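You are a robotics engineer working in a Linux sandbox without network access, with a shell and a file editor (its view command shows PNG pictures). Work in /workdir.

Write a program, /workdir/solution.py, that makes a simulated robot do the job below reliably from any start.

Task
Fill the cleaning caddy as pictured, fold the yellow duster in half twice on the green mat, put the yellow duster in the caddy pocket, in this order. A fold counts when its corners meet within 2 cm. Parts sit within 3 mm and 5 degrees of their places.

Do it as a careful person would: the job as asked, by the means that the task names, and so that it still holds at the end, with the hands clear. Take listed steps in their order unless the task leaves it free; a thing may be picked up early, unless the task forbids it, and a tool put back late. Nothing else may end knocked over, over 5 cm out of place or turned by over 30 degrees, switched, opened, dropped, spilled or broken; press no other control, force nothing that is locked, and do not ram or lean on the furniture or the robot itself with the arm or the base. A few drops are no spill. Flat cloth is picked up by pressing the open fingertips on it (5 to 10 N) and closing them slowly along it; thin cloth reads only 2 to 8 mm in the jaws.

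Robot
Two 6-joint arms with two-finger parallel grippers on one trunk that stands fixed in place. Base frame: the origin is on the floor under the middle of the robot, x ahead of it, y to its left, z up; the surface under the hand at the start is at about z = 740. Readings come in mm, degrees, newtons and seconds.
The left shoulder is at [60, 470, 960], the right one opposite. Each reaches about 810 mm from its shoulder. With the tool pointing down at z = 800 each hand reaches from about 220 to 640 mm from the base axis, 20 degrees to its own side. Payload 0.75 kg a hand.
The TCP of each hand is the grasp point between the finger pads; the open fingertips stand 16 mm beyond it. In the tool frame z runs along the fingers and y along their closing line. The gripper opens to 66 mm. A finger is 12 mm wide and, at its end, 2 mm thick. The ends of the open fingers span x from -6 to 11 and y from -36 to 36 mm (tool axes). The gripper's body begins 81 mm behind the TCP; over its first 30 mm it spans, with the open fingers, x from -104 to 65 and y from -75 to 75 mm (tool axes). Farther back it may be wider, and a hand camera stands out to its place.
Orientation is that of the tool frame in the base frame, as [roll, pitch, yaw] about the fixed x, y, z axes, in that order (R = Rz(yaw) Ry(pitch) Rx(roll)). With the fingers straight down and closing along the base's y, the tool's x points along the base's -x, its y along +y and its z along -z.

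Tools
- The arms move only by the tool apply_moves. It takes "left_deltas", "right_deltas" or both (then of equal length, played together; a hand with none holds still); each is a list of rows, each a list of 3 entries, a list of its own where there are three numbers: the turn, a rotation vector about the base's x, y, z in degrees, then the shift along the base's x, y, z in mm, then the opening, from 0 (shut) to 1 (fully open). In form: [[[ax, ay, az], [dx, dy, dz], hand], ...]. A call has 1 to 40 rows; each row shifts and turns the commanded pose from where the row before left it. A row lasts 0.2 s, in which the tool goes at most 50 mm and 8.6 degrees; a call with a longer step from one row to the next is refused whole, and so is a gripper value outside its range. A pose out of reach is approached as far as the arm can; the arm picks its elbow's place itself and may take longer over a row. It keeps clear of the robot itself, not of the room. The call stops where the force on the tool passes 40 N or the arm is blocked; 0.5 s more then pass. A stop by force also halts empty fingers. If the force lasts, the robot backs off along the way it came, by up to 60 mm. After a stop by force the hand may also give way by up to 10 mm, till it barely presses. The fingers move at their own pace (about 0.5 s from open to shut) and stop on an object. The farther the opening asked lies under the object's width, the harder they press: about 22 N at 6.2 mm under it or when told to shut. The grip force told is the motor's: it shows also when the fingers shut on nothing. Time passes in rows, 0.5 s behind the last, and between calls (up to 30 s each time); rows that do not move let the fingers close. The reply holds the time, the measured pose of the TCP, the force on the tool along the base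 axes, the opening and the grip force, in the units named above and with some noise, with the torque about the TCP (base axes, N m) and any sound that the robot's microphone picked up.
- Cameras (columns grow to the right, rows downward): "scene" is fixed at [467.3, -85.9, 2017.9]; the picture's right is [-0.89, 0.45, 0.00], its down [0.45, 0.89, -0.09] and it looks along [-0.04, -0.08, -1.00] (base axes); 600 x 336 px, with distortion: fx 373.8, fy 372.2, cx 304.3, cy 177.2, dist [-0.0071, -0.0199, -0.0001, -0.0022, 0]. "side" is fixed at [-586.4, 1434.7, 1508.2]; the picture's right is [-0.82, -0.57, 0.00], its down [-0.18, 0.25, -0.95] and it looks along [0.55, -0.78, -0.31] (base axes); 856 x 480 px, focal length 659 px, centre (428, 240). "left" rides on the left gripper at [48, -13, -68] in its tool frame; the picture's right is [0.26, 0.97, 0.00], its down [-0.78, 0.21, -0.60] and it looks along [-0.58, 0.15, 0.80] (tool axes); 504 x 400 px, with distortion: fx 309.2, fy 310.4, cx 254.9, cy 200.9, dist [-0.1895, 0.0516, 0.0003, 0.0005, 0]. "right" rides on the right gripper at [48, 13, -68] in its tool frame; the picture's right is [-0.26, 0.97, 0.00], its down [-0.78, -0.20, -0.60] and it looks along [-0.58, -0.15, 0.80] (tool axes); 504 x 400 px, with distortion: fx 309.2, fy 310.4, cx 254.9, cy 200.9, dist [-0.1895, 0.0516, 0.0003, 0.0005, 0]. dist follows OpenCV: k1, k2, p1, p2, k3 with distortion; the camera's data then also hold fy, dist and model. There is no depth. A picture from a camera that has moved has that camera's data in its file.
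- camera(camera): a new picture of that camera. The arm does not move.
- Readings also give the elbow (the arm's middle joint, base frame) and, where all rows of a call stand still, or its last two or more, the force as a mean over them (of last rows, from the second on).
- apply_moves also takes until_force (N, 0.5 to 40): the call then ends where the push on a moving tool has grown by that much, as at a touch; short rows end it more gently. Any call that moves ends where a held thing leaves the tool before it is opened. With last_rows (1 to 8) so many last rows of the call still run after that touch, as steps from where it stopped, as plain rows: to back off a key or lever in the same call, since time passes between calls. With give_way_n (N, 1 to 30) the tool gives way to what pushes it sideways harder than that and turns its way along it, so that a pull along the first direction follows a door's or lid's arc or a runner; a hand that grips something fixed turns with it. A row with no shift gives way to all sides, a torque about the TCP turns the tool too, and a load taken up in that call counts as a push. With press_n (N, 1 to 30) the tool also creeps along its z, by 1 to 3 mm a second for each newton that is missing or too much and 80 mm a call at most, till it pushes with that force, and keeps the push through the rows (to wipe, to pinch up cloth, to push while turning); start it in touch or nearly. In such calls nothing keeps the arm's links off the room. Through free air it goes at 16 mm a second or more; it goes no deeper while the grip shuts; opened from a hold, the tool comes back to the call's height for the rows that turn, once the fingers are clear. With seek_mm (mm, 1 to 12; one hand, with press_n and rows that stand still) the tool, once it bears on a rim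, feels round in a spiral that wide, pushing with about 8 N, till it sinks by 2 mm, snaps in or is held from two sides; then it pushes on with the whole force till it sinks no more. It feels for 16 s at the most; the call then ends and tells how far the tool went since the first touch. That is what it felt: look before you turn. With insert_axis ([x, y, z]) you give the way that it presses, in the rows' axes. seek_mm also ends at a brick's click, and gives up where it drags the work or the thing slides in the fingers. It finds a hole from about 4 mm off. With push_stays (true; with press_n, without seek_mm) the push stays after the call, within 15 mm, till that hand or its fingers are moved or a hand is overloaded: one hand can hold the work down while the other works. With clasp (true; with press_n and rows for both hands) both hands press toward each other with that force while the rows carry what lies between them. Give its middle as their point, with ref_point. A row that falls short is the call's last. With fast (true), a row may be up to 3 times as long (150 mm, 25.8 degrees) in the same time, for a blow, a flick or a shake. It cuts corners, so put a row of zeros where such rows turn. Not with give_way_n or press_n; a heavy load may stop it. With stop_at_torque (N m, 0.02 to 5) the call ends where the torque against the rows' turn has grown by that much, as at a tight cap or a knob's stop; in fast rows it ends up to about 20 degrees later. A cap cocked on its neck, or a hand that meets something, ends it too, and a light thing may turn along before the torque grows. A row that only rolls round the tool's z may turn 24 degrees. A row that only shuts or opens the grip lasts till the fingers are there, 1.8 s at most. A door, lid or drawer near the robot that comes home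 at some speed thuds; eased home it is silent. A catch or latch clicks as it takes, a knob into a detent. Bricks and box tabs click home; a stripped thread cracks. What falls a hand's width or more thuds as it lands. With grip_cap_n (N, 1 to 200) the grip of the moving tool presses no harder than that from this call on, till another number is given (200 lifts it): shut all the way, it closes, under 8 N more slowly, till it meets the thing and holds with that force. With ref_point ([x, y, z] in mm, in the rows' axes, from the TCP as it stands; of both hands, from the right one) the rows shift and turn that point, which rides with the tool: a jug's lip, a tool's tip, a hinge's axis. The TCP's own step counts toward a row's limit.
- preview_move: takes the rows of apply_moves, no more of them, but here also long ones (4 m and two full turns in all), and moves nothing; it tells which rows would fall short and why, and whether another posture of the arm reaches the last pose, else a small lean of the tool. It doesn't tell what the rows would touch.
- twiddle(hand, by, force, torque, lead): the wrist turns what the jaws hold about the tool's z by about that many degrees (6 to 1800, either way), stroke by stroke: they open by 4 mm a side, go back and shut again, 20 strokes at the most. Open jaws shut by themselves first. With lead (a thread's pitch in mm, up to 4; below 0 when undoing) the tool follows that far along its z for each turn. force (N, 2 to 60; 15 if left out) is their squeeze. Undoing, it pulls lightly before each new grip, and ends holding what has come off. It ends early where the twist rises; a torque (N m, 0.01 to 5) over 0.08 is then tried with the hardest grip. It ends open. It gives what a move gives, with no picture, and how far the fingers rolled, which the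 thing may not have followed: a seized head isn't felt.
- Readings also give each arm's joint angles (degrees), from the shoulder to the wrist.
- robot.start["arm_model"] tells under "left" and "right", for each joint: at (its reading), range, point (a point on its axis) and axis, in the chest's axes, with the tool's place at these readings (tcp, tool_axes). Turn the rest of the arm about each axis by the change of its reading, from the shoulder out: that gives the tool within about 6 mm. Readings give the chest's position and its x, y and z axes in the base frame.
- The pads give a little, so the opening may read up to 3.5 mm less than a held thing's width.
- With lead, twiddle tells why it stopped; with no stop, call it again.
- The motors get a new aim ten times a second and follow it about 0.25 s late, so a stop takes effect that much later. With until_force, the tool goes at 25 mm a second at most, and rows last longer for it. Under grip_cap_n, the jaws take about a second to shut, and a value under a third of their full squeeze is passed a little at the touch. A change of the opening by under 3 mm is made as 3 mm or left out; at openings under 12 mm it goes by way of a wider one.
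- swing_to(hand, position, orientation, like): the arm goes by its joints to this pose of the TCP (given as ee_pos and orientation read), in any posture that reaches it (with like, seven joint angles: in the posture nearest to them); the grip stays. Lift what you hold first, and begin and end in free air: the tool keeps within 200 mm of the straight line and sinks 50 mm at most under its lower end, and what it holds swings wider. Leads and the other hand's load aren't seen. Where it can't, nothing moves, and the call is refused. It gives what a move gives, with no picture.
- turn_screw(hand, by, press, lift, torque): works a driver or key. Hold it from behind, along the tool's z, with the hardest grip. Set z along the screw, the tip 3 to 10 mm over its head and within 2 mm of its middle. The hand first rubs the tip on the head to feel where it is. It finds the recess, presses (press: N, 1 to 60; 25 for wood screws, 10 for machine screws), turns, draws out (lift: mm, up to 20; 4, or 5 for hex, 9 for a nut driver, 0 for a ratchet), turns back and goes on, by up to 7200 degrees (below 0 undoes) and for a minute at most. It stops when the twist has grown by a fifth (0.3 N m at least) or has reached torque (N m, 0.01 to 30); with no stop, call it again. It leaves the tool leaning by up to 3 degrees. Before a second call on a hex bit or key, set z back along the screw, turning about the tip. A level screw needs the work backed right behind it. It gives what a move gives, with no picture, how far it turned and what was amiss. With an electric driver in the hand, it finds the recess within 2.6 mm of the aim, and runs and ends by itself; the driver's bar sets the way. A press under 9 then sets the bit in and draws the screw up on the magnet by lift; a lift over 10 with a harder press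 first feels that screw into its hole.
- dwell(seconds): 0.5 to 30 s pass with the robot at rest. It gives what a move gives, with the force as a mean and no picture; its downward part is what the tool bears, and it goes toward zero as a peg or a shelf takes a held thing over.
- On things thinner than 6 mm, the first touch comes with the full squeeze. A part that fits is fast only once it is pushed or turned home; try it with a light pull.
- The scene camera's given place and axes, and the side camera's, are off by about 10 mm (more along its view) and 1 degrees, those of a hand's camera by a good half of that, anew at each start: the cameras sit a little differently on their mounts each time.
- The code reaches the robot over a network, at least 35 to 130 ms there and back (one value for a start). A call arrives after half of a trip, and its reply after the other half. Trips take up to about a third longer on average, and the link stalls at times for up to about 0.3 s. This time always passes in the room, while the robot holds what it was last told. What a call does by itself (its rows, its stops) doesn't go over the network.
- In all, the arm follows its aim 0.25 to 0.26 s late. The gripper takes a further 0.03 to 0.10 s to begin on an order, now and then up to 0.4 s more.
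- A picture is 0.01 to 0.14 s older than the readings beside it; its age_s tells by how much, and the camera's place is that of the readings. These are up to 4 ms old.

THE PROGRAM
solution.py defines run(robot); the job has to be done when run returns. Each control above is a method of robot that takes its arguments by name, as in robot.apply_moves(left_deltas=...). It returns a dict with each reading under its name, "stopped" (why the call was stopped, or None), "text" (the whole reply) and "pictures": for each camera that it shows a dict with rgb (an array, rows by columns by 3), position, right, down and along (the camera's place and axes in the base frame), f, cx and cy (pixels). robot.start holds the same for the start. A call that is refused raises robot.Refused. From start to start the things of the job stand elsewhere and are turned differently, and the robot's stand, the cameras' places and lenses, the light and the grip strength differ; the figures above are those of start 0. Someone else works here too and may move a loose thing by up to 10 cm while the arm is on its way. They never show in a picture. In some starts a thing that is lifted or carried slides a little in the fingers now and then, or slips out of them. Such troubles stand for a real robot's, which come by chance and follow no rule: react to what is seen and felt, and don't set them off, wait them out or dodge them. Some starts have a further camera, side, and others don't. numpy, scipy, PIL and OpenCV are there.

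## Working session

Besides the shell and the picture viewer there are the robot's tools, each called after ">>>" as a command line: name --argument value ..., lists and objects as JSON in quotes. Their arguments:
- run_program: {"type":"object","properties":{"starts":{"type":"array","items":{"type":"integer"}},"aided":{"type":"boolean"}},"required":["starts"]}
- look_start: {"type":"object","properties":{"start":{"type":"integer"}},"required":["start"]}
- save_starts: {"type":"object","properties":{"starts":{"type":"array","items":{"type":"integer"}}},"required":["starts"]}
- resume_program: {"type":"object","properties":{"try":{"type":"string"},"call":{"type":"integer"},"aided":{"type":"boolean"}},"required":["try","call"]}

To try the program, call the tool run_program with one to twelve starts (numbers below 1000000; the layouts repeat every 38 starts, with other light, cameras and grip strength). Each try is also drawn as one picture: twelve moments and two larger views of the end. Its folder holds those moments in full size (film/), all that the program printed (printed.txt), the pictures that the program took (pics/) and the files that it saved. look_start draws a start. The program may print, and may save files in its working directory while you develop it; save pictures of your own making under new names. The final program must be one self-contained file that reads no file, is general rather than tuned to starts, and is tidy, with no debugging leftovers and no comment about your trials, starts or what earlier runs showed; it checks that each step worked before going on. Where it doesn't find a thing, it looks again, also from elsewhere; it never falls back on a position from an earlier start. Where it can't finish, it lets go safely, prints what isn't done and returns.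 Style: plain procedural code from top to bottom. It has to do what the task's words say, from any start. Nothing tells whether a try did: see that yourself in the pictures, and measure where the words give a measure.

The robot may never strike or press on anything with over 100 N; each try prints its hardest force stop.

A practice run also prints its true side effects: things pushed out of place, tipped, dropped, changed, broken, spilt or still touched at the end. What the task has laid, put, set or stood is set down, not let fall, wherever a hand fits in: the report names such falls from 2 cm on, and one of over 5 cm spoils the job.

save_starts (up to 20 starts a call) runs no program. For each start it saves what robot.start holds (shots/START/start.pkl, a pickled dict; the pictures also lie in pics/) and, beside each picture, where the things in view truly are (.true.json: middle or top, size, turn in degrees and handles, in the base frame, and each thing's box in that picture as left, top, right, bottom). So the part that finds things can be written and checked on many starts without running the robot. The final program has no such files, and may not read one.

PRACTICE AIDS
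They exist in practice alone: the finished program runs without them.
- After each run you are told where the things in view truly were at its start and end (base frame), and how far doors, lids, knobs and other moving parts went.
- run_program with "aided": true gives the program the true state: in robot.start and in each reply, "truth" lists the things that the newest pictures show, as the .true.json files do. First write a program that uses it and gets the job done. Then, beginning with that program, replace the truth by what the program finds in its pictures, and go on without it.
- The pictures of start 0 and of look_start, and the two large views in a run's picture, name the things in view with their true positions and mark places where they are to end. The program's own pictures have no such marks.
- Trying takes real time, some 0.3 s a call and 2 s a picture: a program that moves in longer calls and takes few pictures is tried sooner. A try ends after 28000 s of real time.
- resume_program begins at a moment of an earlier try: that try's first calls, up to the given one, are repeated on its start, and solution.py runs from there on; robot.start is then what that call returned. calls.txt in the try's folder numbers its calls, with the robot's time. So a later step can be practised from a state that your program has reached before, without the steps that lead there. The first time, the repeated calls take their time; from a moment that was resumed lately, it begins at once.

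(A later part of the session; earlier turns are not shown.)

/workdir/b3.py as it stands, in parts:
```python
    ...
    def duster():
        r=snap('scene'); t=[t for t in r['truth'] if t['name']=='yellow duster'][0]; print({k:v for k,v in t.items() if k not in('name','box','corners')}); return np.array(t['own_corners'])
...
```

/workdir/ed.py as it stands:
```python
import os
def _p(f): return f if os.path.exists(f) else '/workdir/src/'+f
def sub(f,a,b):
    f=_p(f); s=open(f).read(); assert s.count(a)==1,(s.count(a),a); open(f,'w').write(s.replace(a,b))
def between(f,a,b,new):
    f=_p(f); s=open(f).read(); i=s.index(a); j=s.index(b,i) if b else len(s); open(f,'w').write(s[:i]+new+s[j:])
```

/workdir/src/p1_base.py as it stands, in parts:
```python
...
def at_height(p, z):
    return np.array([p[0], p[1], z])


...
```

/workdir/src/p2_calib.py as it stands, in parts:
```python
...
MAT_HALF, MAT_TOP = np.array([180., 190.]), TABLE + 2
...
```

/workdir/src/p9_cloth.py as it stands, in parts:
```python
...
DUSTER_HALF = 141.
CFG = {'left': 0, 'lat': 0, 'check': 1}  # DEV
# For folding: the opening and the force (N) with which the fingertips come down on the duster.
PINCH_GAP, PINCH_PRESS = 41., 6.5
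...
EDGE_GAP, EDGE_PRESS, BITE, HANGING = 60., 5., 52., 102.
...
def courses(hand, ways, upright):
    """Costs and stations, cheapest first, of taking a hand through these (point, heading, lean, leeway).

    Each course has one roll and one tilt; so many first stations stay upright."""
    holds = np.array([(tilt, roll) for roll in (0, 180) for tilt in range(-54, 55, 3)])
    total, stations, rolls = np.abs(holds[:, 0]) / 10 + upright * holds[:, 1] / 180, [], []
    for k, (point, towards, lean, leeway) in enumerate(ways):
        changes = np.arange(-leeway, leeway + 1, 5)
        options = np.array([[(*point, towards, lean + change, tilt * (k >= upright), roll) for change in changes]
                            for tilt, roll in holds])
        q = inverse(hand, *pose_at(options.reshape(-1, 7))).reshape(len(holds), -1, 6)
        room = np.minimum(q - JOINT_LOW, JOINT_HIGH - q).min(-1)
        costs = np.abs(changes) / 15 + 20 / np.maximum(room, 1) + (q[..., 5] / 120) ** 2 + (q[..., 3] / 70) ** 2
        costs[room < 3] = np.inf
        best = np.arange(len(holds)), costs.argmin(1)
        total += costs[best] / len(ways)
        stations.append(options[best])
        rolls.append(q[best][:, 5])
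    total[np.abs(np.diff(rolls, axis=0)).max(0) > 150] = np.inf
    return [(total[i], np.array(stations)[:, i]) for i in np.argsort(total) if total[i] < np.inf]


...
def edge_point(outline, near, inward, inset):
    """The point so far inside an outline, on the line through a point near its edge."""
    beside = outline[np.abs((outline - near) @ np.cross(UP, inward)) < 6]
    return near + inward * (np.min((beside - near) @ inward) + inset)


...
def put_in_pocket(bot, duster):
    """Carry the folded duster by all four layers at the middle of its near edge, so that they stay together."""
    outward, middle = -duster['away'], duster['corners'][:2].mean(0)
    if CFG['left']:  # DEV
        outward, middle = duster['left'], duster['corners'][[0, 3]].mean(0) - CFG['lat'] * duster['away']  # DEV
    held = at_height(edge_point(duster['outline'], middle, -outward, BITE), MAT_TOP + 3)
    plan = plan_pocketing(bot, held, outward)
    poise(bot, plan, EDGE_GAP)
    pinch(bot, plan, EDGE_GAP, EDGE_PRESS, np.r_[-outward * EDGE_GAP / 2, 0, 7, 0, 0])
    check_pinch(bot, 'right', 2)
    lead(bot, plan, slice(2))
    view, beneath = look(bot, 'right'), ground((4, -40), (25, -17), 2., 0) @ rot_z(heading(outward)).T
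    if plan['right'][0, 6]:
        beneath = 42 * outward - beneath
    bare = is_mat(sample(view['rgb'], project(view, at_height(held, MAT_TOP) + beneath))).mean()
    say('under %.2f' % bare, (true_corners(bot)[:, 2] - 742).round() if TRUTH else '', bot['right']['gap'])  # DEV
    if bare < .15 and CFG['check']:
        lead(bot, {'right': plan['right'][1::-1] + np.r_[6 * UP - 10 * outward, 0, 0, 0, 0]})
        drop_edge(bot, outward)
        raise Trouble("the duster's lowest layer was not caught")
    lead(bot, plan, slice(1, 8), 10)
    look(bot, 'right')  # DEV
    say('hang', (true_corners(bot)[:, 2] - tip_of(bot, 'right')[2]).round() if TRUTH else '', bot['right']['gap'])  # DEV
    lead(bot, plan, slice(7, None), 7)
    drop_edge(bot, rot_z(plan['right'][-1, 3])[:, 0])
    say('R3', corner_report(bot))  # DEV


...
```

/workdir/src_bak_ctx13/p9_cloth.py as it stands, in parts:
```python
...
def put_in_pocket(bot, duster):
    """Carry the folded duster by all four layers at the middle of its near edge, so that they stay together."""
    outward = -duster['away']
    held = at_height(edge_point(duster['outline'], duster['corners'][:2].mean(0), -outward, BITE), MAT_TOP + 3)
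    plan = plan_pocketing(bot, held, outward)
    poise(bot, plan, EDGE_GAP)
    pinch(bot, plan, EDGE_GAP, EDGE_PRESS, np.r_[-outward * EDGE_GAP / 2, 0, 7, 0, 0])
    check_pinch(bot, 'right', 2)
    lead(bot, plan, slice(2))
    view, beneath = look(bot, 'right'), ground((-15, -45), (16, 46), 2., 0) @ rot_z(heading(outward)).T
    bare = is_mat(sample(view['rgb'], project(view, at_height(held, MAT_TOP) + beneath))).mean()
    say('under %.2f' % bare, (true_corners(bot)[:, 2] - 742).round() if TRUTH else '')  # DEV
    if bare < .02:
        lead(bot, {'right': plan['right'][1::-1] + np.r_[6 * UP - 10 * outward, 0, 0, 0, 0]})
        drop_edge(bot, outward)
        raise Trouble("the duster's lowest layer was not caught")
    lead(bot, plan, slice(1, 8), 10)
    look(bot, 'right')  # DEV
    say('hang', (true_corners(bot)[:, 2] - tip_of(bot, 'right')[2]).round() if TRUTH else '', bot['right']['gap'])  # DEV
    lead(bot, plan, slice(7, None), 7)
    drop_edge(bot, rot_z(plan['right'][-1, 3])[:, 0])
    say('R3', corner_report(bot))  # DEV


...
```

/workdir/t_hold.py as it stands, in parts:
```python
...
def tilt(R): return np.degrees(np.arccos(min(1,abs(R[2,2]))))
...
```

```bash
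cd /workdir; cp -r src src_bak_ctx14; cat > /tmp/ed1.py <<'EOF'
from ed import *
f='src/p9_cloth.py'
sub(f,"CFG = {'left': 0, 'lat': 0, 'check': 1}  # DEV\n","")
sub(f,"""    outward, middle = -duster['away'], duster['corners'][:2].mean(0)
    if CFG['left']:  # DEV
        outward, middle = duster['left'], duster['corners'][[0, 3]].mean(0) - CFG['lat'] * duster['away']  # DEV
    held = at_height(edge_point(duster['outline'], middle, -outward, BITE), MAT_TOP + 3)
""","""    outward = -duster['away']
    held = at_height(edge_point(duster['outline'], duster['corners'][:2].mean(0), -outward, BITE), MAT_TOP + 3)
""")
sub(f,"if bare < .15 and CFG['check']:","if bare < .15:")
sub(f,'''    Each course has one roll and one tilt; so many first stations stay upright."""''','''    Each course has one roll and one tilt. So many first stations stay upright, by choice with the camera on the outer side."""''')
EOF
PYTHONPATH=. python3 /tmp/ed1.py; grep -n CFG src/*.py; cat src/p1_base.py; cat dev.py
```

```text
"""Fill the cleaning caddy, fold the duster twice and lay it in the caddy's pocket.

Lengths are in mm and angles in degrees. A pose is a position and a rotation matrix in the base frame.
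"""
from functools import cache
from itertools import product

import cv2
import numpy as np
from scipy.spatial import cKDTree
from scipy.spatial.transform import Rotation

# ---------------------------------------------------------------- the robot

HANDS = ('left', 'right')
SHOULDER = {'left': np.array([60., 470., 960.]), 'right': np.array([60., -470., 960.])}
SENSE = {'left': -1, 'right': 1}
UPPER_ARM, FOREARM, WRIST_TO_TCP = np.array([59.55, 0., 300.]), 300., 199.7
JOINT_LOW = np.array([-150., -45., 22., -100., 6., -168.])
JOINT_HIGH = np.array([150., 71.5, 165., 100., 120., 168.])
CAMERA_AT = {'left': np.array([47.3, -12.6, -67.]), 'right': np.array([47.5, 12.6, -68.6])}
CAMERA_TURN = {'left': [-31.155, -23.985, 72.43], 'right': [-25.677, -33.36, 100.8]}
FULL_OPENING = 66.
# The likely size of an arm's errors: its joints (6), its camera's place and turn (3 + 3), its foot's place and lean (3 + 2).
ERROR_SPREAD = np.array([1., .4, .4, 2.5, 1.5, 2.5, 4, 4, 4, .35, .35, .1, 3.5, 3.5, 1.2, .3, .3])
UP = np.array([0., 0., 1.])
TABLE = 740.


class Trouble(Exception):
    """A step did not work."""


class DeadEnd(Trouble):
    """A step did not work, and wouldn't if it were repeated."""


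def persist(step, recover, tries):
    """Repeat a step till it tells that its work is done, recovering after each mishap; tells whether it got done."""
    mishap = False
    for _ in range(tries):
        try:
            if mishap:
                recover()
            mishap = False
            if step():
                return True
        except Trouble as trouble:
            print(f'Mishap: {trouble}')
            say('TROUBLE', trouble)  # DEV
            mishap = True
            if isinstance(trouble, DeadEnd):
                break
    return False


# ---------------------------------------------------------------- geometry

def rot_z(angle):
    c, s = np.cos(np.radians(angle)), np.sin(np.radians(angle))
    return np.array([[c, s, 0 * c], [-s, c, 0 * c], [0 * c, 0 * c, 0 * c + 1]]).T


def rot_y(angle):
    c, s = np.cos(np.radians(angle)), np.sin(np.radians(angle))
    return np.array([[c, 0 * c, -s], [0 * c, 0 * c + 1, 0 * c], [s, 0 * c, c]]).T


def turn(vector):
    return Rotation.from_rotvec(vector, degrees=True).as_matrix()


def turn_of(R):
    return Rotation.from_matrix(R).as_rotvec(degrees=True)


def norm(v):
    return np.sqrt(np.einsum('...i,...i', v, v))


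def unit(v):
    return v / np.maximum(norm(v), 1e-9)[..., None]


def heading(v):
    return np.degrees(np.arctan2(v[1], v[0]))


def wrap(angle, period=360.):
    return (angle + period / 2) % period - period / 2


def at_height(p, z):
    return np.array([p[0], p[1], z])


def compose(outer, inner):
    return outer[0] + outer[1] @ inner[0], outer[1] @ inner[1]


def invert(frame):
    return -frame[0] @ frame[1], frame[1].T


def refine(misfit, x, prior, spread, tolerance, noise):
    """One Gauss-Newton step on x; misfits well beyond the tolerance count for little."""
    now = misfit(x)
    slopes = np.array([(misfit(x + step) - now) * 1e3 for step in np.diag(spread) / 1e3]).reshape(len(x), -1)
    weighted = slopes / (1 + (now / tolerance) ** 2) / noise ** 2
    return x - spread * np.linalg.solve(weighted @ slopes.T + np.eye(len(x)), weighted @ now + (x - prior) / spread)


def tool_frame(towards, tilt=0., roll=0.):
    """Fingers down, leaning by tilt to point towards a heading; with no roll they close across that heading."""
    return rot_z(towards) @ rot_y(180 - tilt) @ rot_z(roll)


def forward(hand, q):
    """The tool's pose at these joint angles."""
    s = SENSE[hand]
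    R = rot_z(s * q[0]) @ rot_y(q[1])
    p = SHOULDER[hand] + R @ UPPER_ARM
    R = R @ rot_y(q[2])
    p = p + R[:, 2] * FOREARM
    R = R @ rot_z(s * q[3]) @ rot_y(q[4]) @ rot_z(s * q[5])
    return p + R[:, 2] * WRIST_TO_TCP, R


def inverse(hand, p, R):
    """The joint angles, elbow up, for a pose or a list of poses; the arm is stretched towards a pose out of reach."""
    s = SENSE[hand]
    x, y, z = (p - R[..., 2] * WRIST_TO_TCP - SHOULDER[hand]).T
    upper, crank = norm(UPPER_ARM), np.arctan2(UPPER_ARM[0], UPPER_ARM[2])
    bend = np.arccos(np.clip((x * x + y * y + z * z - upper ** 2 - FOREARM ** 2) / (2 * upper * FOREARM), -1, 1))
    lean = np.arctan2(np.hypot(x, y), z) - np.arctan2(FOREARM * np.sin(bend), upper + FOREARM * np.cos(bend))
    M = (np.swapaxes(R, -1, -2) @ rot_z(heading((x, y))) @ rot_y(np.degrees(lean + bend))).T
    return np.degrees([s * np.arctan2(y, x), lean - crank, bend + crank, s * np.arctan2(M[1, 2], M[0, 2]),
                       np.arccos(np.clip(M[2, 2], -1, 1)), s * np.arctan2(M[2, 1], -M[2, 0])]).T


def joint_room(hand, p, R):
    """By how many degrees the joints stay inside their comfortable range at this pose; below 0 if they don't."""
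    q = inverse(hand, p, R)
    return np.minimum(q - JOINT_LOW, JOINT_HIGH - q).min(-1)


# ---------------------------------------------------------------- moving

def note_readings(bot, reply):
    for hand in HANDS:
        R = Rotation.from_euler('xyz', reply[hand + '_orientation'], degrees=True).as_matrix()
        bot[hand].update(read=inverse(hand, np.array(reply[hand + '_ee_pos']), R), gap=reply[hand + '_opening'],
                         squeeze=reply[hand + '_grip_force'], force=np.array(reply[hand + '_wrist_force']))
    bot['stopped'] = reply['stopped']


def wake(robot):
    """The program's picture of the robot: for each arm its readings, its last command and its calibration."""
    bot = {'robot': robot, 'gains': {}}
    for hand in HANDS:
        bot[hand] = {'errors': 0 * ERROR_SPREAD, 'grip': 1., 'holds': None, 'load': (), 'width': 0.}
    note_readings(bot, robot.start)
    for hand in HANDS:
        anchor(bot, hand)
    return bot


def friction_leads(q):
    """How far each joint's command leads its reading while it turns backward and forward; the shoulder's load adds to it."""
    upper, fore, tool = np.sin(np.radians([q[1] + 11, q[1] + q[2], q[1] + q[2] + q[4]]))
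    return np.array([[-.14, -.35 - 1.35 * upper - .7 * fore - .15 * tool, -.8, -.1, -.2, -.15],
                     [.14, -.05 - .35 * upper - .1 * tool, -.1, .1, .22, .15]])


def anchor(bot, hand):
    """Rows only shift the command, so set it outright, to where the hand is now."""
    arm = bot[hand]
    arm['aim'] = arm['read'] + friction_leads(arm['read']).mean(0)
    p, R = forward(hand, arm['aim'])
    angles = Rotation.from_matrix(R).as_euler('xyz', degrees=True)
    try:
        note_readings(bot, bot['robot'].swing_to(hand=hand, position=p.tolist(), orientation=angles.tolist(),
                                                 like=np.insert(arm['read'], 2, 0).tolist()))
    except bot['robot'].Refused:
        arm['aim'] = arm['read']


def true_pose(hand, read, errors):
    p, R = forward(hand, read + errors[:6])
    lean = turn([*errors[15:], 0])
    return SHOULDER[hand] + errors[12:15] + lean @ (p - SHOULDER[hand]), lean @ R


def reading_for(hand, p, R, errors):
    lean = turn([*errors[15:], 0])
    return inverse(hand, SHOULDER[hand] + (p - SHOULDER[hand] - errors[12:15]) @ lean, lean.T @ R) - errors[:6]


def pose(bot, hand):
    return true_pose(hand, bot[hand]['read'], bot[hand]['errors'])


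def joints(bot, hand):
    """The joint angles that would put a faultless arm's tool where this one's is."""
    return inverse(hand, *pose(bot, hand))


def steps(count):
    """Fractions of a way that start and end gently."""
    t = np.arange(1, count + 1) / count
    return t - .6 * np.sin(2 * np.pi * t) / (2 * np.pi)


def line(hand, start, end, pace=25.):
    """Joint angles, one set a row, along the straight way between two poses."""
    (p, R), (p_end, R_end) = start, end
    spin = turn_of(R_end @ R.T)
    count = int(max(1, np.ceil(max(norm(p_end - p) / pace, norm(spin) / 5))))
    return [inverse(hand, p + (p_end - p) * t, turn(spin * t) @ R) for t in steps(count)]


def arc(hand, q, q_end, pace=28.):
    """Joint angles, one set a row, turning all joints evenly."""
    poses = [forward(hand, q + (q_end - q) * t) for t in np.linspace(0, 1, 7)]
    length = sum(norm(b[0] - a[0]) for a, b in zip(poses, poses[1:]))
    angle = sum(norm(turn_of(b[1] @ a[1].T)) for a, b in zip(poses, poses[1:]))
    return [q + (q_end - q) * t for t in steps(int(max(1, np.ceil(max(length / pace, angle / 12)))))]


def aims_for(hand, arm, path):
    """The commands that make the soft, sticking joints follow a path; the elbow stays bent, lest it snap through."""
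    at, aim, aims = arm['read'].copy(), arm['aim'].copy(), []
    for q in path:
        wanted = reading_for(hand, *forward(hand, q), arm['errors'])
        wanted += max(0, JOINT_LOW[2] + 1.5 - wanted[2]) * np.array([0, -.5, 1, 0, -.5, 0])
        moves, leads = np.abs(wanted - at) > .04, friction_leads(wanted)
        aim[moves] = (wanted + np.where(wanted > at, leads[1], leads[0]))[moves]
        at[moves] = wanted[moves]
        aims.append(aim.copy())
    return aims


def row_between(hand, q, q_next, grip):
    (p, R), (p_next, R_next) = forward(hand, q), forward(hand, q_next)
    return [turn_of(R_next @ R.T).tolist(), (p_next - p).tolist(), float(grip)]


def astray(arm):
    """Whether an arm's joints are farther from their command than friction and a touch explain."""
    lead, leads = arm['aim'] - arm['read'], friction_leads(arm['read'])
    return np.max(np.maximum(lead - leads[1], leads[0] - lead) / [1, 1, 1, 2, 2, 2]) > 3


def play(bot, aims, grips=None):
    """Send lists of commanded joint angles, and of openings, to one or both arms."""
    count = max(len(a) for a in aims.values())
    rows, last = {hand: [] for hand in aims}, {hand: bot[hand]['aim'] for hand in aims}
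    for i in range(count):
        goal = {hand: aims[hand][min(i, len(aims[hand]) - 1)] for hand in aims}
        whole = [row_between(hand, last[hand], goal[hand], 0) for hand in aims]
        parts = int(max(1, np.ceil(max(max(norm(spin) / 8, norm(shift) / 46) for spin, shift, _ in whole))))
        for hand in aims:
            if grips and hand in grips:
                bot[hand]['grip'] = grips[hand][min(i, len(grips[hand]) - 1)]
            between = np.linspace(last[hand], goal[hand], parts + 1)
            rows[hand] += [row_between(hand, a, b, bot[hand]['grip']) for a, b in zip(between, between[1:])]
        last = goal
    for hand in aims:
        bot[hand]['aim'] = last[hand]
    for first in range(0, len(rows[hand]), 40):
        deltas = {hand + '_deltas': rows[hand][first:first + 40] for hand in aims}
        note_readings(bot, bot['robot'].apply_moves(**deltas))
        if bot['stopped']:
            break
    lost = [hand for hand in aims if bot['stopped'] or astray(bot[hand])]
    short = any(norm(forward(hand, last[hand])[0] - forward(hand, bot[hand]['read'])[0]) > 25 for hand in lost)
    reason = bot['stopped'] or short and 'an arm fell short of its goal'
    for hand in lost:
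        say('   anchor', hand, bot[hand]['aim'] - bot[hand]['read'])  # DEV
        anchor(bot, hand)
    if reason:
        raise Trouble(reason)


def follow(bot, paths, grips=None):
    """Lead one or both arms along paths of joint angles."""
    play(bot, {hand: aims_for(hand, bot[hand], paths[hand]) for hand in paths}, grips)


def move(bot, hand, p, R, pace=25.):
    follow(bot, {hand: line(hand, pose(bot, hand), (p, R), pace)})


def settle(bot, hand, p, R, within, tries=3):
    """Nudge the joints until the tool is truly at this pose."""
    arm = bot[hand]
    for _ in range(tries):
        if norm(pose(bot, hand)[0] - p) < within:
            return
        off = reading_for(hand, p, R, arm['errors']) - arm['read']
        lead, leads = arm['aim'] - arm['read'], friction_leads(arm['read'])
        lead = np.where(off > 0, np.maximum(lead, leads[1] - .1), np.minimum(lead, leads[0] + .1))
        play(bot, {hand: [np.where(np.abs(off) > [.05, .05, .08, .12, .12, .3], arm['read'] + off + lead, arm['aim'])]})


def set_grip(bot, hand, gap, rows=1):
    grips = np.linspace(bot[hand]['grip'], np.clip(gap / FULL_OPENING, 0, 1), rows + 1)[1:]
    play(bot, {hand: [bot[hand]['aim']] * rows}, {hand: grips})


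# ---------------------------------------------------------------- seeing

def camera_pose(hand, read, errors):
    p, R = true_pose(hand, read, errors)
    return p + R @ (CAMERA_AT[hand] + errors[6:9]), R @ turn(errors[9:12]) @ turn(CAMERA_TURN[hand])


def place_camera(view, errors):
    p, R = true_pose(view['camera'], view['read'], errors)
    view['p'], view['R'] = camera_pose(view['camera'], view['read'], errors)
    view['mount'] = ((view['p'] - p) @ R, R.T @ view['R'])


def view_of(bot, camera, picture):
    axes = np.array([picture['right'], picture['down'], picture['along']], float).T
    rgb = cv2.GaussianBlur(picture['rgb'].astype(np.float32), (0, 0), .7) * bot['gains'].get(camera, 1)
    view = {'camera': camera, 'rgb': rgb,
            'p': np.array(picture['position'], float), 'R': Rotation.from_matrix(axes).as_matrix(),
            'f': np.array([picture['f'], picture.get('fy', picture['f'])]),
            'c': np.array([picture['cx'], picture['cy']]), 'dist': np.array(picture.get('dist', np.zeros(5)), float)}
    if camera in HANDS:
        R = view['R'] @ turn(CAMERA_TURN[camera]).T
        view['read'] = inverse(camera, view['p'] - R @ CAMERA_AT[camera], R)
        view['gap'] = bot[camera]['gap']
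        place_camera(view, bot[camera]['errors'])
    elif camera in bot:
        view['p'], view['R'] = bot[camera]
    return view


def look(bot, camera):
    return view_of(bot, camera, bot['robot'].camera(camera=camera)['pictures'][camera])


def project(view, points):
    """Pixels of points in the base frame; points far outside the view land far outside the picture."""
    local = (points - view['p']) @ view['R']
    x, y = (local[..., i] / np.maximum(local[..., 2], 1e-3) for i in (0, 1))
    r2 = np.minimum(x * x + y * y, 2.5)
    k1, k2, p1, p2, k3 = view['dist']
    gain = 1 + r2 * (k1 + r2 * (k2 + r2 * k3))
    bent = np.stack([x * gain + 2 * p1 * x * y + p2 * (r2 + 2 * x * x),
                     y * gain + 2 * p2 * x * y + p1 * (r2 + 2 * y * y)], -1)
    return np.clip(bent * view['f'] + view['c'], -1e4, 1e4)


def rays(view, pixels):
    """Directions of pixels in the camera's axes."""
    K = np.array([[view['f'][0], 0, view['c'][0]], [0, view['f'][1], view['c'][1]], [0, 0, 1]])
    flat = cv2.undistortPointsIter(np.asarray(pixels, float).reshape(-1, 1, 2), K, view['dist'], None, None,
                                   (cv2.TERM_CRITERIA_COUNT, 20, 0))[:, 0]
    return np.c_[flat, np.ones(len(flat))]


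def on_level(p, directions, z):
    return p + directions * ((z - p[2]) / np.minimum(directions[..., 2], -1e-3))[..., None]


def sample(image, pixels, outside=0.):
    """Values of an image at pixels of any shape."""
    flat = pixels.reshape(-1, 2).astype(np.float32)
    padded = np.concatenate([flat, np.zeros((-len(flat) % 1024, 2), np.float32)]).reshape(-1, 1024, 2)
    values = cv2.remap(image, padded, None, cv2.INTER_LINEAR, borderValue=(outside,) * 4)
    return values.reshape((-1,) + image.shape[2:])[:len(flat)].reshape(pixels.shape[:-1] + image.shape[2:])
"""offline helpers: exec the src parts into one namespace"""
import glob,pickle,json,sys,numpy as np,cv2
np.set_printoptions(precision=2,suppress=True,linewidth=200)
for f in sorted(glob.glob('/workdir/src/p*.py')): exec(compile(open(f).read(),f,'exec'),globals())
from mont import mont
def fakebot():
    return {'gains':{},**{h:dict(errors=0*ERROR_SPREAD,gap=66.) for h in HANDS}}
def bgr(v): return np.clip(v['rgb'][...,::-1],0,255).astype(np.uint8).copy()
def dots(im,uv,col=(0,0,255),s=1,r=1):
    for u in np.asarray(uv).reshape(-1,2):
        if np.all(np.abs(u)<3000): cv2.circle(im,(int(round((u[0]+.5)*s*16-8)),int(round((u[1]+.5)*s*16-8))),int(r*16),col,-1,cv2.LINE_AA,4)
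    return im
def shot(s,cam='scene'):
    st=pickle.load(open(f'/workdir/shots/{s}/start.pkl','rb'))
    T={}
    for c in ('scene','left','right','side'):
        try:
            for t in json.load(open(f'/workdir/shots/{s}/pics/000_{c}.true.json'))['things']: T[t['name']]=t
        except FileNotFoundError: pass
    return (view_of(fakebot(),cam,st['pictures'][cam]) if cam in st['pictures'] else None),T
def load(run):
    """views (with calibration as it was at the end) and truth of a logged run"""
    L=pickle.load(open(f'/workdir/runs/{run}/log.pkl','rb')); bot=fakebot(); V=[]; T={}
    for e in L:
        if 'bot' in e:
            for h in HANDS: bot[h]['errors']=np.r_[e['bot'][h]['errors'],np.zeros(5)][:17]
            bot['mat']=e['mat']
    for e in L:
        for t in e['reply'].get('truth',[]): T.setdefault(t['name'],t)
        if e['call']=='camera':
            c=e['kw']['camera']
            for h in HANDS: bot[h]['gap']=float(e['bot'][h]['gap'])
            v=view_of(bot,c,e['reply']['pictures'][c]); v['tag']=e['tag']; v['n']=e['n']; v['truth']={t['name']:t for t in e['reply'].get('truth',[])}; V.append(v)
    return bot,V,T,L
def load8(s):
    """run 008 recalibrated with the present code (cached)"""
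    import os
    bot,V,T,L=load(f'008_start{s}'); f=f'/workdir/v/cal8_{s}.pkl'
    if not os.path.exists(f):
        calibrate(bot,[v for v in V if v['tag']=='mat'],bot['mat']); pickle.dump(bot,open(f,'wb'))
    bot=pickle.load(open(f,'rb')); bot['gains']={}
    for v in V:
        if v['camera'] in HANDS: place_camera(v,bot[v['camera']]['errors'])
    return bot,V,T
NAMES=['contact spray can','key polish bottle','swab tube','key brush','head cleaner bottle','fader grease pot','dust blower','cleaning cassette box','screen wipes pack']
def to_cal(bot,T,c):
    """truth point -> calibrated frame"""
    return at_height(bot['mat'],0)+rot_z(bot['mat'][2])@(np.array(c,float)-at_height(T['green mat']['top'],0))
def views9(run,tags=None):
    """views of a logged run with the state at the time"""
    L=pickle.load(open(f'/workdir/runs/{run}/log.pkl','rb')); V=[]; last=None
    for e in L:
        if e['call']=='camera' and (tags is None or e['tag'].startswith(tags)):
            bot=pickle.loads(e['state']); c=e['kw']['camera']
            v=view_of(bot,c,e['reply']['pictures'][c]); v.update(tag=e['tag'],n=e['n'],bot=bot,truth={t['name']:t for t in e['reply'].get('truth',[])}); V.append(v)
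    return V
def say(*a): pass
def truth_off(*a): return ''
TAG=['']
def truth_of(*a): return ''
def tip_of(bot, hand):
    p, R = pose(bot, hand)
    return p + R @ fingertip(R)
```

```bash
cd /workdir; cat src/p4_parts.py src/p5_caddy.py; cat src/x_log.py; ls runs | tail -30
```

```text
# ---------------------------------------------------------------- the parts, and finding them

# A colour is the middle and the tolerance of log(red / green), log(blue / green) and log(brightness).
COLOURS = {'red': ((1.2, -.25, -.2), (.35, .25, .7)), 'blue': ((-.33, .57, -.4), (.25, .27, .7)),
           'teal': ((-.92, -.12, -.35), (.3, .14, .7)), 'green': ((-.66, -.78, -.55), (.3, .22, .6)),
           'purple': ((.6, .58, -.45), (.27, .32, .7)), 'orange': ((.68, -1.08, .05), (.22, .32, .55)),
           'brown': ((.52, -.68, -.55), (.13, .18, .4)), 'bristle': ((.25, -.28, -.95), (.14, .17, .4)),
           'black': ((.05, -.02, -1.55), (.22, .25, .5)), 'white': ((.07, -.12, .05), (.11, .15, .55))}

# In the leaflet's order. A round part has a profile of (height, radius, colour from there up), a box a size.
# Its place is in the caddy's frame, and hold gives the heights at which to grip it.
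PARTS = {
    'key polish bottle': {'place': (-19, 145.5), 'foot': (20, 20), 'hold': (42, 54), 'width': 40, 'profile': [
        (0, 19, 'white'), (3.7, 20.1, 'blue'), (65.5, 20.3, 'white'), (71.6, 20, 'white'), (74.4, 16.5, 'white'),
        (79.7, 10.9, 'blue'), (95.7, 10.9, None)]},
    'contact spray can': {'place': (-72, 145.5), 'foot': (17.5, 17.5), 'hold': (44, 70, 97), 'width': 35, 'profile': [
        (0, 17.7, 'red'), (79.3, 17.9, None), (104.8, 17.4, None)]},
    'key brush': {'place': (76, 145.5), 'foot': (12, 12), 'hold': (74, 80), 'width': 27, 'profile': [
        (0, 11.9, 'brown'), (42, 11.9, 'brown'), (45.6, 10.1, None), (59.4, 9.7, 'bristle'), (86.2, 13.6, 'bristle'),
        (91.9, 8, None)]},
    'swab tube': {'place': (31, 145.5), 'foot': (15, 15), 'hold': (42, 59, 76), 'width': 30, 'profile': [
        (0, 15.3, 'teal'), (84.7, 15, None)]},
    'fader grease pot': {'place': (-16, 87.5), 'foot': (21.5, 21.5), 'hold': (22, 38, 42), 'width': 43, 'profile': [
        (0, 21.8, 'purple'), (45.3, 21.6, None)]},
    'head cleaner bottle': {'place': (-74, 89.5), 'foot': (13.5, 13.5), 'hold': (24, 38, 42), 'width': 27, 'profile': [
        (0, 12.1, 'white'), (5, 13.6, 'green'), (40.1, 13.7, 'white'), (45.8, 13.5, 'white'), (50.3, 11.5, 'white'),
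        (54.5, 7.9, 'green'), (69.9, 7.8, None)]},
    'dust blower': {'place': (56, 89.5), 'foot': (17.5, 17.5), 'hold': (42, 48), 'width': 44, 'soft': True, 'profile': [
        (0, 17.1, 'black'), (20.3, 17.5, 'black'), (31.5, 21.2, 'black'), (45, 22, 'black'), (55.6, 21.2, 'black'),
        (63.4, 14.7, 'black'), (73.4, 6.1, 'white'), (107.9, 2.1, None)]},
    'screen wipes pack': {'place': (60, 40.5), 'foot': (25, 10), 'hold': (28, 40, 52), 'width': 20, 'size': (50, 20, 60),
                          'colour': 'orange'},
    'cleaning cassette box': {'place': (-40, 39.5), 'foot': (51, 7), 'hold': (30, 42, 58), 'width': 14, 'size': (102, 14, 66),
                              'colour': 'white'},
}


def height_of(part):
    return part['size'][2] if 'size' in part else part['profile'][-1][0]


def part_solids(name, p, R):
    """A part with the middle of its foot at p, as boxes and cylinders."""
    part = PARTS[name]
    if 'size' in part:
        return [solid(p + R[:, 2] * part['size'][2] / 2, np.array(part['size']) / 2, R)]
    return [solid(p + R[:, 2] * (low[0] + high[0]) / 2, [max(low[1], high[1]), np.inf, (high[0] - low[0]) / 2], R, True)
            for low, high in zip(part['profile'], part['profile'][1:])]


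def depth_in(part, points):
    """Roughly how deep points in a part's own frame lie inside it."""
    z = points[..., 2]
    if 'size' in part:
        sideways = np.min(np.array(part['size'][:2]) / 2 - np.abs(points[..., :2]), -1)
    else:
        heights, radii, _ = zip(*part['profile'])
        sideways = np.interp(z, heights, radii) - norm(points[..., :2])
    return np.minimum(sideways, np.minimum(z, height_of(part) - z))


def ring(radius, z, count):
    angles = np.arange(count) * 2 * np.pi / count
    out = np.c_[np.cos(angles), np.sin(angles), 0 * angles]
    return out * radius + UP * z, np.cross(UP, out)


def segment(a, b, spacing):
    a, b = np.array(a, float), np.array(b, float)
    count = max(1, int(norm(b - a) / spacing))
    return a + (b - a) * (np.arange(count)[:, None] + .5) / count, np.tile(unit(b - a), (count, 1))


def rectangle(x, y, z, half, spacing):
    corners = [(x + a * half[0], y + b * half[1], z) for a, b in ((-1, -1), (1, -1), (1, 1), (-1, 1))]
    return [segment(corners[i - 1], corners[i], spacing) for i in range(4)]


def joined(edges):
    return np.concatenate([e[0] for e in edges]), np.concatenate([e[1] for e in edges])


def part_edges(part, eye):
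    """Points on the edges that a part shows to an eye, and the edges' directions there, all in its own frame."""
    if 'size' in part:
        half, height = np.array(part['size'][:2]) / 2, part['size'][2]
        edges = rectangle(0, 0, 0, half, 4) + rectangle(0, 0, height, half, 3)
        edges += [segment([*half * (a, b), 0], [*half * (a, b), height], 3) for a in (-1, 1) for b in (-1, 1)]
    else:
        profile = part['profile']
        edges = [ring(r, z, int(2 * r) + 4) for i, (z, r, colour) in enumerate(profile)
                 if i in (0, len(profile) - 1) or colour != profile[i - 1][2]]
        for (z0, r0, _), (z1, r1, _) in zip(profile, profile[1:]):
            grazing = (r0 + (r1 - r0) / (z1 - z0) * (eye[2] - z0)) / norm(eye[:2])
            for side in (-1, 1) if abs(grazing) < 1 else ():
                out = rot_z(heading(eye) + side * np.degrees(np.arccos(grazing)))[:, 0]
                edges.append(segment(out * r0 + UP * z0, out * r1 + UP * z1, 3))
    points, along = joined(edges)
    sight = points[:, None] + unit(eye - points)[:, None] * np.arange(1.5, 80, 2.5)[:, None]
    shown = depth_in(part, sight).max(1) < .15
    return points[shown], along[shown]


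def part_patches(part, eye):
    """Points on a part that face an eye, their colours, and points just beside it, all in its own frame."""
    height = height_of(part)
    if 'size' in part:
        size = np.array(part['size'])
        points = box_points([-.85, -.7, .1], [.85, .7, .92], .55) * size * [.5, .5, 1]
        colours = [part['colour']] * len(points)
    else:
        points, colours, last = [], [], None
        for (z0, r0, colour), (z1, r1, _) in zip(part['profile'], part['profile'][1:]):
            last = colour
            for t in (np.arange(max(1, (z1 - z0) // 10)) + .5) / max(1, (z1 - z0) // 10) if colour else ():
                for angle in (-50, 0, 50):
                    points.append(rot_z(heading(eye) + angle) @ [r0 + (r1 - r0) * t, 0, z0 + (z1 - z0) * t])
                    colours.append(colour)
        top = ring(.6 * part['profile'][-1][1], height, 5)[0] if last and eye[2] > height else []
        points, colours = np.reshape(points + list(top), (-1, 3)), colours + [last] * len(top)
        sight = points[:, None] + unit(eye - points)[:, None] * np.arange(2, 80, 3)[:, None]
        shown = depth_in(part, sight).max(1) < .3
        points, colours = points[shown], [c for c, s in zip(colours, shown) if s]
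    rim, along = (a[::3] for a in part_edges(part, eye))
    towards = unit(eye - rim)
    beside = np.concatenate([rim + side * 5 * unit(np.cross(along, towards)) for side in (-1, 1)])
    sight = beside[:, None] + unit(eye - beside)[:, None] * np.arange(-110, 110, 3)[:, None]
    return points, colours, beside[depth_in(part, sight).max(1) < -2.5]


def meets_fingers(eye, reaches, gap, margin):
    """Whether lines of sight, from an eye in the tool frame and this far, pass through the fingers."""
    hit = np.zeros(len(reaches), bool)
    for side in (-1, 1):
        planes = np.array([[0, 0, 1, 16], [-1, 0, .29, 6.5], [1, 0, .33, 12.5],
                           [0, -side, 0, -1.5 - gap / 2], [0, side, .3, gap / 2 + 6]])
        rate, room = reaches @ planes[:, :3].T, planes[:, 3] + margin - planes[:, :3] @ eye
        crossing = room / np.where(np.abs(rate) < 1e-9, 1e-9, rate)
        hit |= np.where(rate < 0, crossing, 0).max(1) < np.where(rate >= 0, np.minimum(crossing, 1), 1).min(1)
    return hit


def unhidden(view):
    """1 where a picture shows the room, 0 where it shows the camera's own fingers."""
    if 'open' not in view:
        height, width = view['rgb'].shape[:2]
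        view['open'] = np.ones((height, width), np.float32)
        if view['camera'] in HANDS:
            pixels = ground((1.5, 1.5), (width, height), 4, 0).transpose(1, 0, 2)[..., :2]
            eye, axes = view['mount']
            free = ~meets_fingers(eye, 300 * rays(view, pixels) @ axes.T, view['gap'], 2.5)
            view['open'] = cv2.resize(cv2.erode(np.float32(free).reshape(pixels.shape[:2]), np.ones((3, 3))), (width, height))
    return view['open']


def likeness(view, colour):
    """How well each pixel of a picture matches a colour, from 0 to 1."""
    if colour not in view:
        rgb = view['rgb'] + 6
        features = np.log(np.dstack([rgb[..., 0] / rgb[..., 1], rgb[..., 2] / rgb[..., 1], rgb.max(-1) / 156]))
        middle, tolerance = COLOURS[colour]
        view[colour] = (unhidden(view) / (1 + norm((features - middle) / tolerance / 1.25) ** 4)).astype(np.float32)
    return view[colour]


def part_score(name, views, places, R):
    """How well pictures show a part turned by R at each of these places: about 0 for not at all, 1 for perfectly."""
    total, weight = np.zeros(len(places)), np.zeros(len(places))
    for view in views:
        points, colours, beside = part_patches(PARTS[name], (view['p'] - places.mean(0)) @ R)
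        if not len(points) or not len(beside):
            continue
        pixels = project(view, places[:, None] + points @ R.T)
        around = project(view, places[:, None] + beside @ R.T)
        seen = sample(unhidden(view), pixels).mean(1)
        for colour in set(colours):
            mine = np.array(colours) == colour
            total += sample(likeness(view, colour), pixels[:, mine]).sum(1) / len(points)
            total -= seen * mine.mean() * sample(likeness(view, colour), around).mean(1)
        weight += seen
    return total / (weight + .3)


def part_points(name):
    """Points all over a part, in its own frame."""
    part = PARTS[name]
    if 'size' in part:
        return box_points([-.5, -.5, 0], [.5, .5, 1], .25) * part['size']
    heights, radii, _ = zip(*part['profile'])
    return np.concatenate([ring(np.interp(z, heights, radii), z, 12)[0] for z in np.linspace(0, heights[-1], 8)])


def lift_of(name, R):
    """How high the middle of a part's foot is when the part, turned by R, rests on the ground."""
    return -np.min(part_points(name) @ R[2])


def standing_turns(name):
    return [rot_z(angle) for angle in (range(0, 180, 10) if 'size' in PARTS[name] else [0])]


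def lying_turns(name):
    sides = (0, 90) if 'size' in PARTS[name] else [0]
    return [rot_z(angle) @ rot_y(90) @ rot_z(side) for side in sides for angle in range(0, 360, 15)]


def search_part(name, views, grid, turns):
    """The score and pose of the best match for a part whose middle is over one of these points on the ground."""
    part, best = PARTS[name], (0, None, None)
    colour = part.get('colour') or next(c for _, _, c in part['profile'] if c != 'white')
    for R in turns:
        places = grid + UP * lift_of(name, R) - R[:, 2] * [1, 1, 0] * height_of(part) / 2
        core = places + R[:, 2] * min(30, .6 * height_of(part))
        hint = sum(sample(cv2.blur(likeness(view, colour), (5, 5)), project(view, core)) for view in views)
        likely = np.flatnonzero(hint > max(.1, .35 * hint.max()))
        cells = np.floor(places[likely, :2] / 80) @ [1, 1000]
        for cell in np.unique(cells):
            group = places[likely[cells == cell]]
            scores = part_score(name, views, group, R)
            if scores.max() > best[0]:
                best = (scores.max(), group[scores.argmax()], R)
    return best


def measure_edges(view, points, along, reach, solids):
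    """For points on a thing's edges: the pixel of the nearest clear edge, the normal there, and if there is one."""
    pixels = project(view, points)
    normals = unit(project(view, points + .3 * along) - pixels)[:, ::-1] * [1, -1]
    across = np.arange(-reach - 1.5, reach + 1.51, .5)
    lines = pixels[:, None] + normals[:, None] * across[:, None]
    colours = np.sqrt(sample(view['rgb'], lines))
    contrast, across = norm(colours[:, 4:] - colours[:, :-4]), across[2:-2]
    peak = np.argmax(contrast * (1 - .4 * (across / (reach + .5)) ** 2), 1)
    inner = np.clip(peak, 1, len(across) - 2)
    before, top, after = (contrast[np.arange(len(points)), inner + i] for i in (-1, 0, 1))
    offset = across[inner] + np.clip(.25 * (before - after) / np.minimum(before - 2 * top + after, -1e-6), -.6, .6)
    sight = points[:, None] + unit(view['p'] - points)[:, None] * np.arange(6, 170, 7)[:, None]
    visible = (sample(unhidden(view), lines).min(1) > .9) & (distance_to(solids, sight).min(1) > 3)
    return pixels + normals * offset[:, None], normals, visible & (peak == inner) & (top > .35), visible


def fit_pose(views, edges_for, p, R, spread, reaches, solids=()):
    """Move a pose until a thing's edges lie on the pictures' edges.

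    The spread says how far it may shift along, and turn about, the base's axes. Also gives the number of
    points that are in sight and the share of them that found their edge.
    """
    x, spread = np.zeros(6), np.maximum(spread, 1e-3)
    for reach in reaches:
        now, turned, found, in_sight = p + x[:3], turn(x[3:]) @ R, [], 0
        for view in views:
            points, along = edges_for((view['p'] - now) @ turned)
            pixels, normals, good, visible = measure_edges(view, now + points @ turned.T, along @ turned.T, reach, solids)
            found.append((view, points[good], pixels[good], normals[good]))
            in_sight += visible.sum()

        def misfit(x):
            return np.concatenate([np.sum((project(view, p + x[:3] + points @ (turn(x[3:]) @ R).T) - pixels) * normals, 1)
                                   for view, points, pixels, normals in found])

        for tolerance in (reach / 2, reach / 3, reach / 4):
            x = refine(misfit, x, np.zeros(6), spread, tolerance, 1.5)
    return p + x[:3], turn(x[3:]) @ R, in_sight, np.sum(np.abs(misfit(x)) < 1.2) / max(in_sight, 1)


def fit_part(name, views, p, R, solids, spread, reaches=(12, 8, 5, 3, 2)):
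    return fit_pose(views, lambda eye: part_edges(PARTS[name], eye), p, R, np.array(spread, float), reaches, solids)


# ---------------------------------------------------------------- the caddy and its leaflet

# The caddy's frame has its origin in the middle of its top, and y runs from the pocket to the holes.
CADDY_HALF, CADDY_HEIGHT, HOLE_DEPTH, HOLE_PLAY = np.array([100., 173.5]), 26., 20., .75
POCKET, POCKET_HALF = np.array([0., -73.5, -HOLE_DEPTH]), 94.


def hole_half(part):
    return HOLE_PLAY + np.array(part['foot'])


def seat(caddy, name):
    """The pose of a part that stands in its hole."""
    return caddy[0] + caddy[1] @ [*PARTS[name]['place'], -HOLE_DEPTH], caddy[1]


def caddy_solids(caddy):
    p, R = caddy
    return [solid(p + R @ [x, y, -13], [dx, dy, 13], R)
            for x, y, dx, dy in ((0, 97, 100, 76.5), (-97, 0, 3, 173.5), (97, 0, 3, 173.5), (0, -170.5, 100, 3))]


def caddy_edges(eye, filled):
    """The rims of the empty holes, the colour tags, and those sides of the top whose flank an eye doesn't see."""
    edges = [edge for edge in rectangle(0, 0, 0, CADDY_HALF, 8) if np.cross(edge[1][0], UP) @ (eye - edge[0][0]) < 0]
    for name, part in PARTS.items():
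        (x, y), half = part['place'], hole_half(part)
        edges += rectangle(x, y - half[1] - 4.5, 0, (7.1, 2.6), 3.5)
        if name not in filled and 'size' in part:
            edges += rectangle(x, y, 0, half, 5)
        elif name not in filled:
            points, along = ring(half[0], 0, 24)
            edges.append((points + [x, y, 0], along))
    return joined(edges)


def search_caddy(view, filled):
    """The score, up to 1, and the pose of what looks most like the caddy: dark wood with darker holes and a word."""
    grid = ground((100, -950), (1000, 250), 5., TABLE + CADDY_HEIGHT)
    pixels = project(view, grid)
    seen, rgb = sample(unhidden(view), pixels), sample(view['rgb'], pixels)
    light = np.log(rgb.sum(-1) + 30)
    nearby = cv2.GaussianBlur(seen * light, (0, 0), 8) / (cv2.GaussianBlur(seen, (0, 0), 8) + 1e-6)
    light = np.where(seen > .9, light, nearby)
    wooden = np.clip(cv2.blur(seen * (rgb[..., 0] > 1.35 * rgb[..., 2]) * ~is_duster(rgb), (40, 40)) * 1.5, 0, 1)
    around = ground((-220, -220), (221, 221), 5., 0)
    best = (0, None)
    for angle in range(0, 360, 5):
        local = (around @ rot_z(angle))[..., :2]
        outside = np.max(np.abs(local) - CADDY_HALF, -1)
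        word = np.max(np.abs(local - POCKET[:2]) - [56, 10], -1)
        contrasts = [((outside > 5) & (outside < 22), (outside > -16) & (outside < 0), .4),
                     (word < 0, (word > 10) & (word < 30), .3)]
        holes = [norm(local - part['place']) - hole_half(part)[0]
                 for name, part in PARTS.items() if name not in filled and 'profile' in part]
        if len(holes) > 2:
            holes = np.min(holes, 0)
            contrasts.append(((holes > 2) & (holes < 8), holes < 0, .3))
        scores = [np.tanh(cv2.filter2D(light, -1, np.float32(bright / bright.sum() - dark / dark.sum())) / full)
                  for bright, dark, full in contrasts]
        score = wooden * (np.mean(scores, 0) + np.min(scores, 0)) / 2
        if score.max() > best[0]:
            best = (score.max(), (grid[np.unravel_index(score.argmax(), score.shape)], rot_z(angle)))
    return best


def fit_caddy(views, caddy, filled, solids=(), spread=(10, 10, 1, .2, .2, 3), reaches=(10, 7, 5, 3, 2)):
    return fit_pose(views, lambda eye: caddy_edges(eye, filled), *caddy, np.array(spread, float), reaches, solids)


def behind_mat(mat):
    """Roughly the pose of the middle of the leaflet's foot."""
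    return at_height(mat, TABLE) + rot_z(mat[2]) @ [187, 0, 0], rot_z(mat[2])


def fit_leaflet(views, leaflet):
    corners = [(0, -210, 7), (0, 210, 7), (149, 210, 265), (149, -210, 265)]
    edges = joined([segment(corners[i - 1], corners[i], 8) for i in range(4)])
    return fit_pose(views, lambda eye: edges, *leaflet, np.array([6, 15, 0, 0, 0, 1.5]), (18, 12, 8, 4, 2))[:2]


# ---- development harness (not part of the final program)
import pickle, traceback, time
LOG = []
TRUTH = {}
LIMIT = [1700]
np.set_printoptions(precision=1, suppress=True, linewidth=200)


class Spy:
    def __init__(self, robot):
        self.robot, self.start, self.Refused, self.clock, self.n = robot, robot.start, robot.Refused, 0, 0
        TRUTH.update({t['name']: t for t in robot.start.get('truth', [])})

    def __getattr__(self, name):
        def call(**kw):
            if self.clock > LIMIT[0]:
                raise SystemError('time cap')
            r = getattr(self.robot, name)(**kw)
            self.n += 1
            for t in r.get('truth', []):
                o = TRUTH.get(t['name'])
                if o and 'centre' in t and t['name'] in (*PARTS, 'cleaning caddy', 'yellow duster') and BOT and t['name'] not in TAG[0]:
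                    if norm(np.subtract(t['centre'], o['centre'])) > 4:
                        say('!! MOVED', t['name'], o['centre'], t['centre'], t.get('tilt'), 'during', name, TAG[0])
            TRUTH.update({t['name']: t for t in r.get('truth', [])})
            self.clock = r.get('clock', self.clock)
            e = dict(call=name, n=self.n, kw=kw, reply={k: v for k, v in r.items() if k != 'text'}, clock=self.clock, tag=TAG[0])
            if BOT:
                e['bot'] = {h: {k: np.copy(v) for k, v in BOT[0][h].items() if k in ('aim', 'errors', 'gap', 'lead')} for h in HANDS}
                e['mat'] = BOT[0].get('mat')
                e['state'] = pickle.dumps({k: v for k, v in BOT[0].items() if k not in ('robot', 'ground')})
            LOG.append(e)
            return r
        return call


TAG, BOT, OFFSET = [''], [], [0]
import os
START = int(os.getcwd().split('start')[-1].split('_')[0]) if 'start' in os.getcwd() else -1


def say(*a):
    with open('say.txt', 'a') as f:
        print('[%d %.0fs]' % (BOT[0]['robot'].n, BOT[0]['robot'].clock), *a, file=f)


real_run = run


def run(robot):
    try:
        if 'experiment' in globals():
            BOT.append(wake(Spy(robot)))
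            experiment(BOT[0])
        else:
            real_run(Spy(robot))
    except Exception:
        say(traceback.format_exc())
        print(traceback.format_exc()[-100:])
    finally:
        pickle.dump({k: v for k, v in BOT[0].items() if k != 'robot'}, open('bot.pkl', 'wb'))
        pickle.dump(LOG, open('log.pkl', 'wb'))


def truth_off(bot, name, p):
    if name not in TRUTH or 'green mat' not in TRUTH:
        return ''
    c = at_height(bot['mat'], 0) + rot_z(bot['mat'][2]) @ (np.array(TRUTH[name]['centre'], float) - at_height(TRUTH['green mat']['top'], 0))
    return 'TRUTH %s tilt %s' % (np.round((p - c)[:2], 1), TRUTH[name].get('tilt'))


def truth_of(name):
    t = TRUTH.get(name)
    return t and (t['centre'], t.get('tilt'), 'caddy', TRUTH['cleaning caddy']['centre'])


def load_state(bot, run, call):
    entry = [e for e in pickle.load(open(f'/workdir/runs/{run}/log.pkl', 'rb')) if e['n'] == call][0]
    old = pickle.load(open(f'/workdir/runs/{run}/bot.pkl', 'rb'))
    bot.update(pickle.loads(entry['state']))
    if 'ground' in old:
        bot['ground'] = old['ground']
    note_readings(bot, bot['robot'].start)
    bot['robot'].n = call


def cal_point(bot, c):
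    return at_height(bot['mat'], 0) + rot_z(bot['mat'][2]) @ (np.array(c, float) - at_height(TRUTH['green mat']['top'], 0))


def true_corners(bot):
    return np.array([cal_point(bot, c) for c in TRUTH['yellow duster']['own_corners']])


def quick_bearings(bot):
    """calibration (cached by start number); parts and caddy from the truth"""
    import glob
    bot.update({'leaflet': behind_mat(np.array([400., 0, 0])), 'parts': {}, 'filled': [], 'last seen': {}})
    park(bot, HANDS, unexplored(bot))
    scene = look(bot, 'scene')
    old = [pickle.load(open(f, 'rb')) for f in sorted(glob.glob(f'/workdir/runs/*_start{START}/bot.pkl')) if f.split('/')[3] >= '015']
    old = [o for o in old if 'ground' in o]
    if old:
        for k in ('mat', 'gains', 'scene', 'leaflet', 'ground'):
            bot[k] = old[0][k]
        for h in HANDS:
            bot[h]['errors'] = old[0][h]['errors']
    else:
        bot['mat'] = find_mat([scene])
        bot['leaflet'], views = behind_mat(bot['mat']), []
        TAG[0] = 'mat'
        for hand in HANDS:
            target = at_height(bot['mat'], MAT_TOP) + [-30, -SENSE[hand] * 50, 0]
            for p, R in most_varied(hand, viewpoints(hand, target, (300, 460), unexplored(bot), .75), 10):
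                views.append(look_from(bot, hand, p, R, unexplored(bot)))
            park(bot, [hand], unexplored(bot))
        balance_colours(bot, views + [scene])
        calibrate(bot, views, bot['mat'])
        align_scene_camera(bot, scene)
        find_ground(bot, scene)
        bot['leaflet'] = fit_leaflet(views + [scene], fit_leaflet([scene], behind_mat(bot['mat'])))
    k = TRUTH['cleaning caddy']
    bot['caddy'] = (cal_point(bot, k['centre']) + [0, 0, 13], rot_z(k['yaw'] + bot['mat'][2]))
    bot['parts'] = {n: (at_height(cal_point(bot, TRUTH[n]['centre']), TRUTH[n]['foot_top_z'][0]), rot_z(TRUTH[n]['yaw'] * ('size' in PARTS[n])))
                    for n in PARTS if n in TRUTH}


def tip_of(bot, hand):
    p, R = pose(bot, hand)
    return p + R @ fingertip(R)


def tell(bot, what):
    C = true_corners(bot)
    f = lambda a: '(' + ' '.join('%.0f' % x for x in a) + ')'
    say(what, *[f(c) for c in C], 'top %.0f open %.2f' % (TRUTH['yellow duster']['top_z'], TRUTH['yellow duster']['lies_open']),
        *[h[0] + f(tip_of(bot, h)) + ' g%.1f F%.0f' % (bot[h]['gap'], bot[h]['force'][2]) for h in HANDS if tip_of(bot, h)[2] < 950])


def corner_report(bot):
    if 'yellow duster' not in TRUTH or 'green mat' not in TRUTH:
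        return ''
    T = true_corners(bot)
    out = unit(at_height(T.mean(0) - cal_point(bot, TRUTH['yellow duster']['centre']), 0))
    D = (T[[3, 2, 1]] - T[0]) @ rot_z(heading(out) + 45)
    worst = max(norm(a - b) for a in T for b in T)
    pairs = 'pairs %.0f %.0f' % (norm(T[0] - T[3]), norm(T[1] - T[2]))
    return pairs if worst > 200 else '%s %s z%.0f max %.0f' % (D[:, 0].round().astype(int), -D[:, 1].round().astype(int), T[:, 2].max(), worst)


def fold_report(bot):
    if not TRUTH:
        return ''
    T = true_corners(bot)
    F = rot_z(heading(T[0] - T[1]) - 90)
    return '%s %s' % (((T[3] - T[0]) @ F)[:2].round().astype(int), ((T[2] - T[1]) @ F)[:2].round().astype(int))
062_start175
062_start2
062_start22
062_start3
062_start5
062_start9
063_start1012
063_start1013
063_start1014
063_start1015
063_start1016
063_start1017
063_start1018
063_start1019
063_start1020
063_start1021
063_start1022
063_start1023
064_start1
064_start154
064_start155
064_start162
064_start168
064_start170
064_start175
064_start19
064_start2
064_start22
064_start7
064_start9
```

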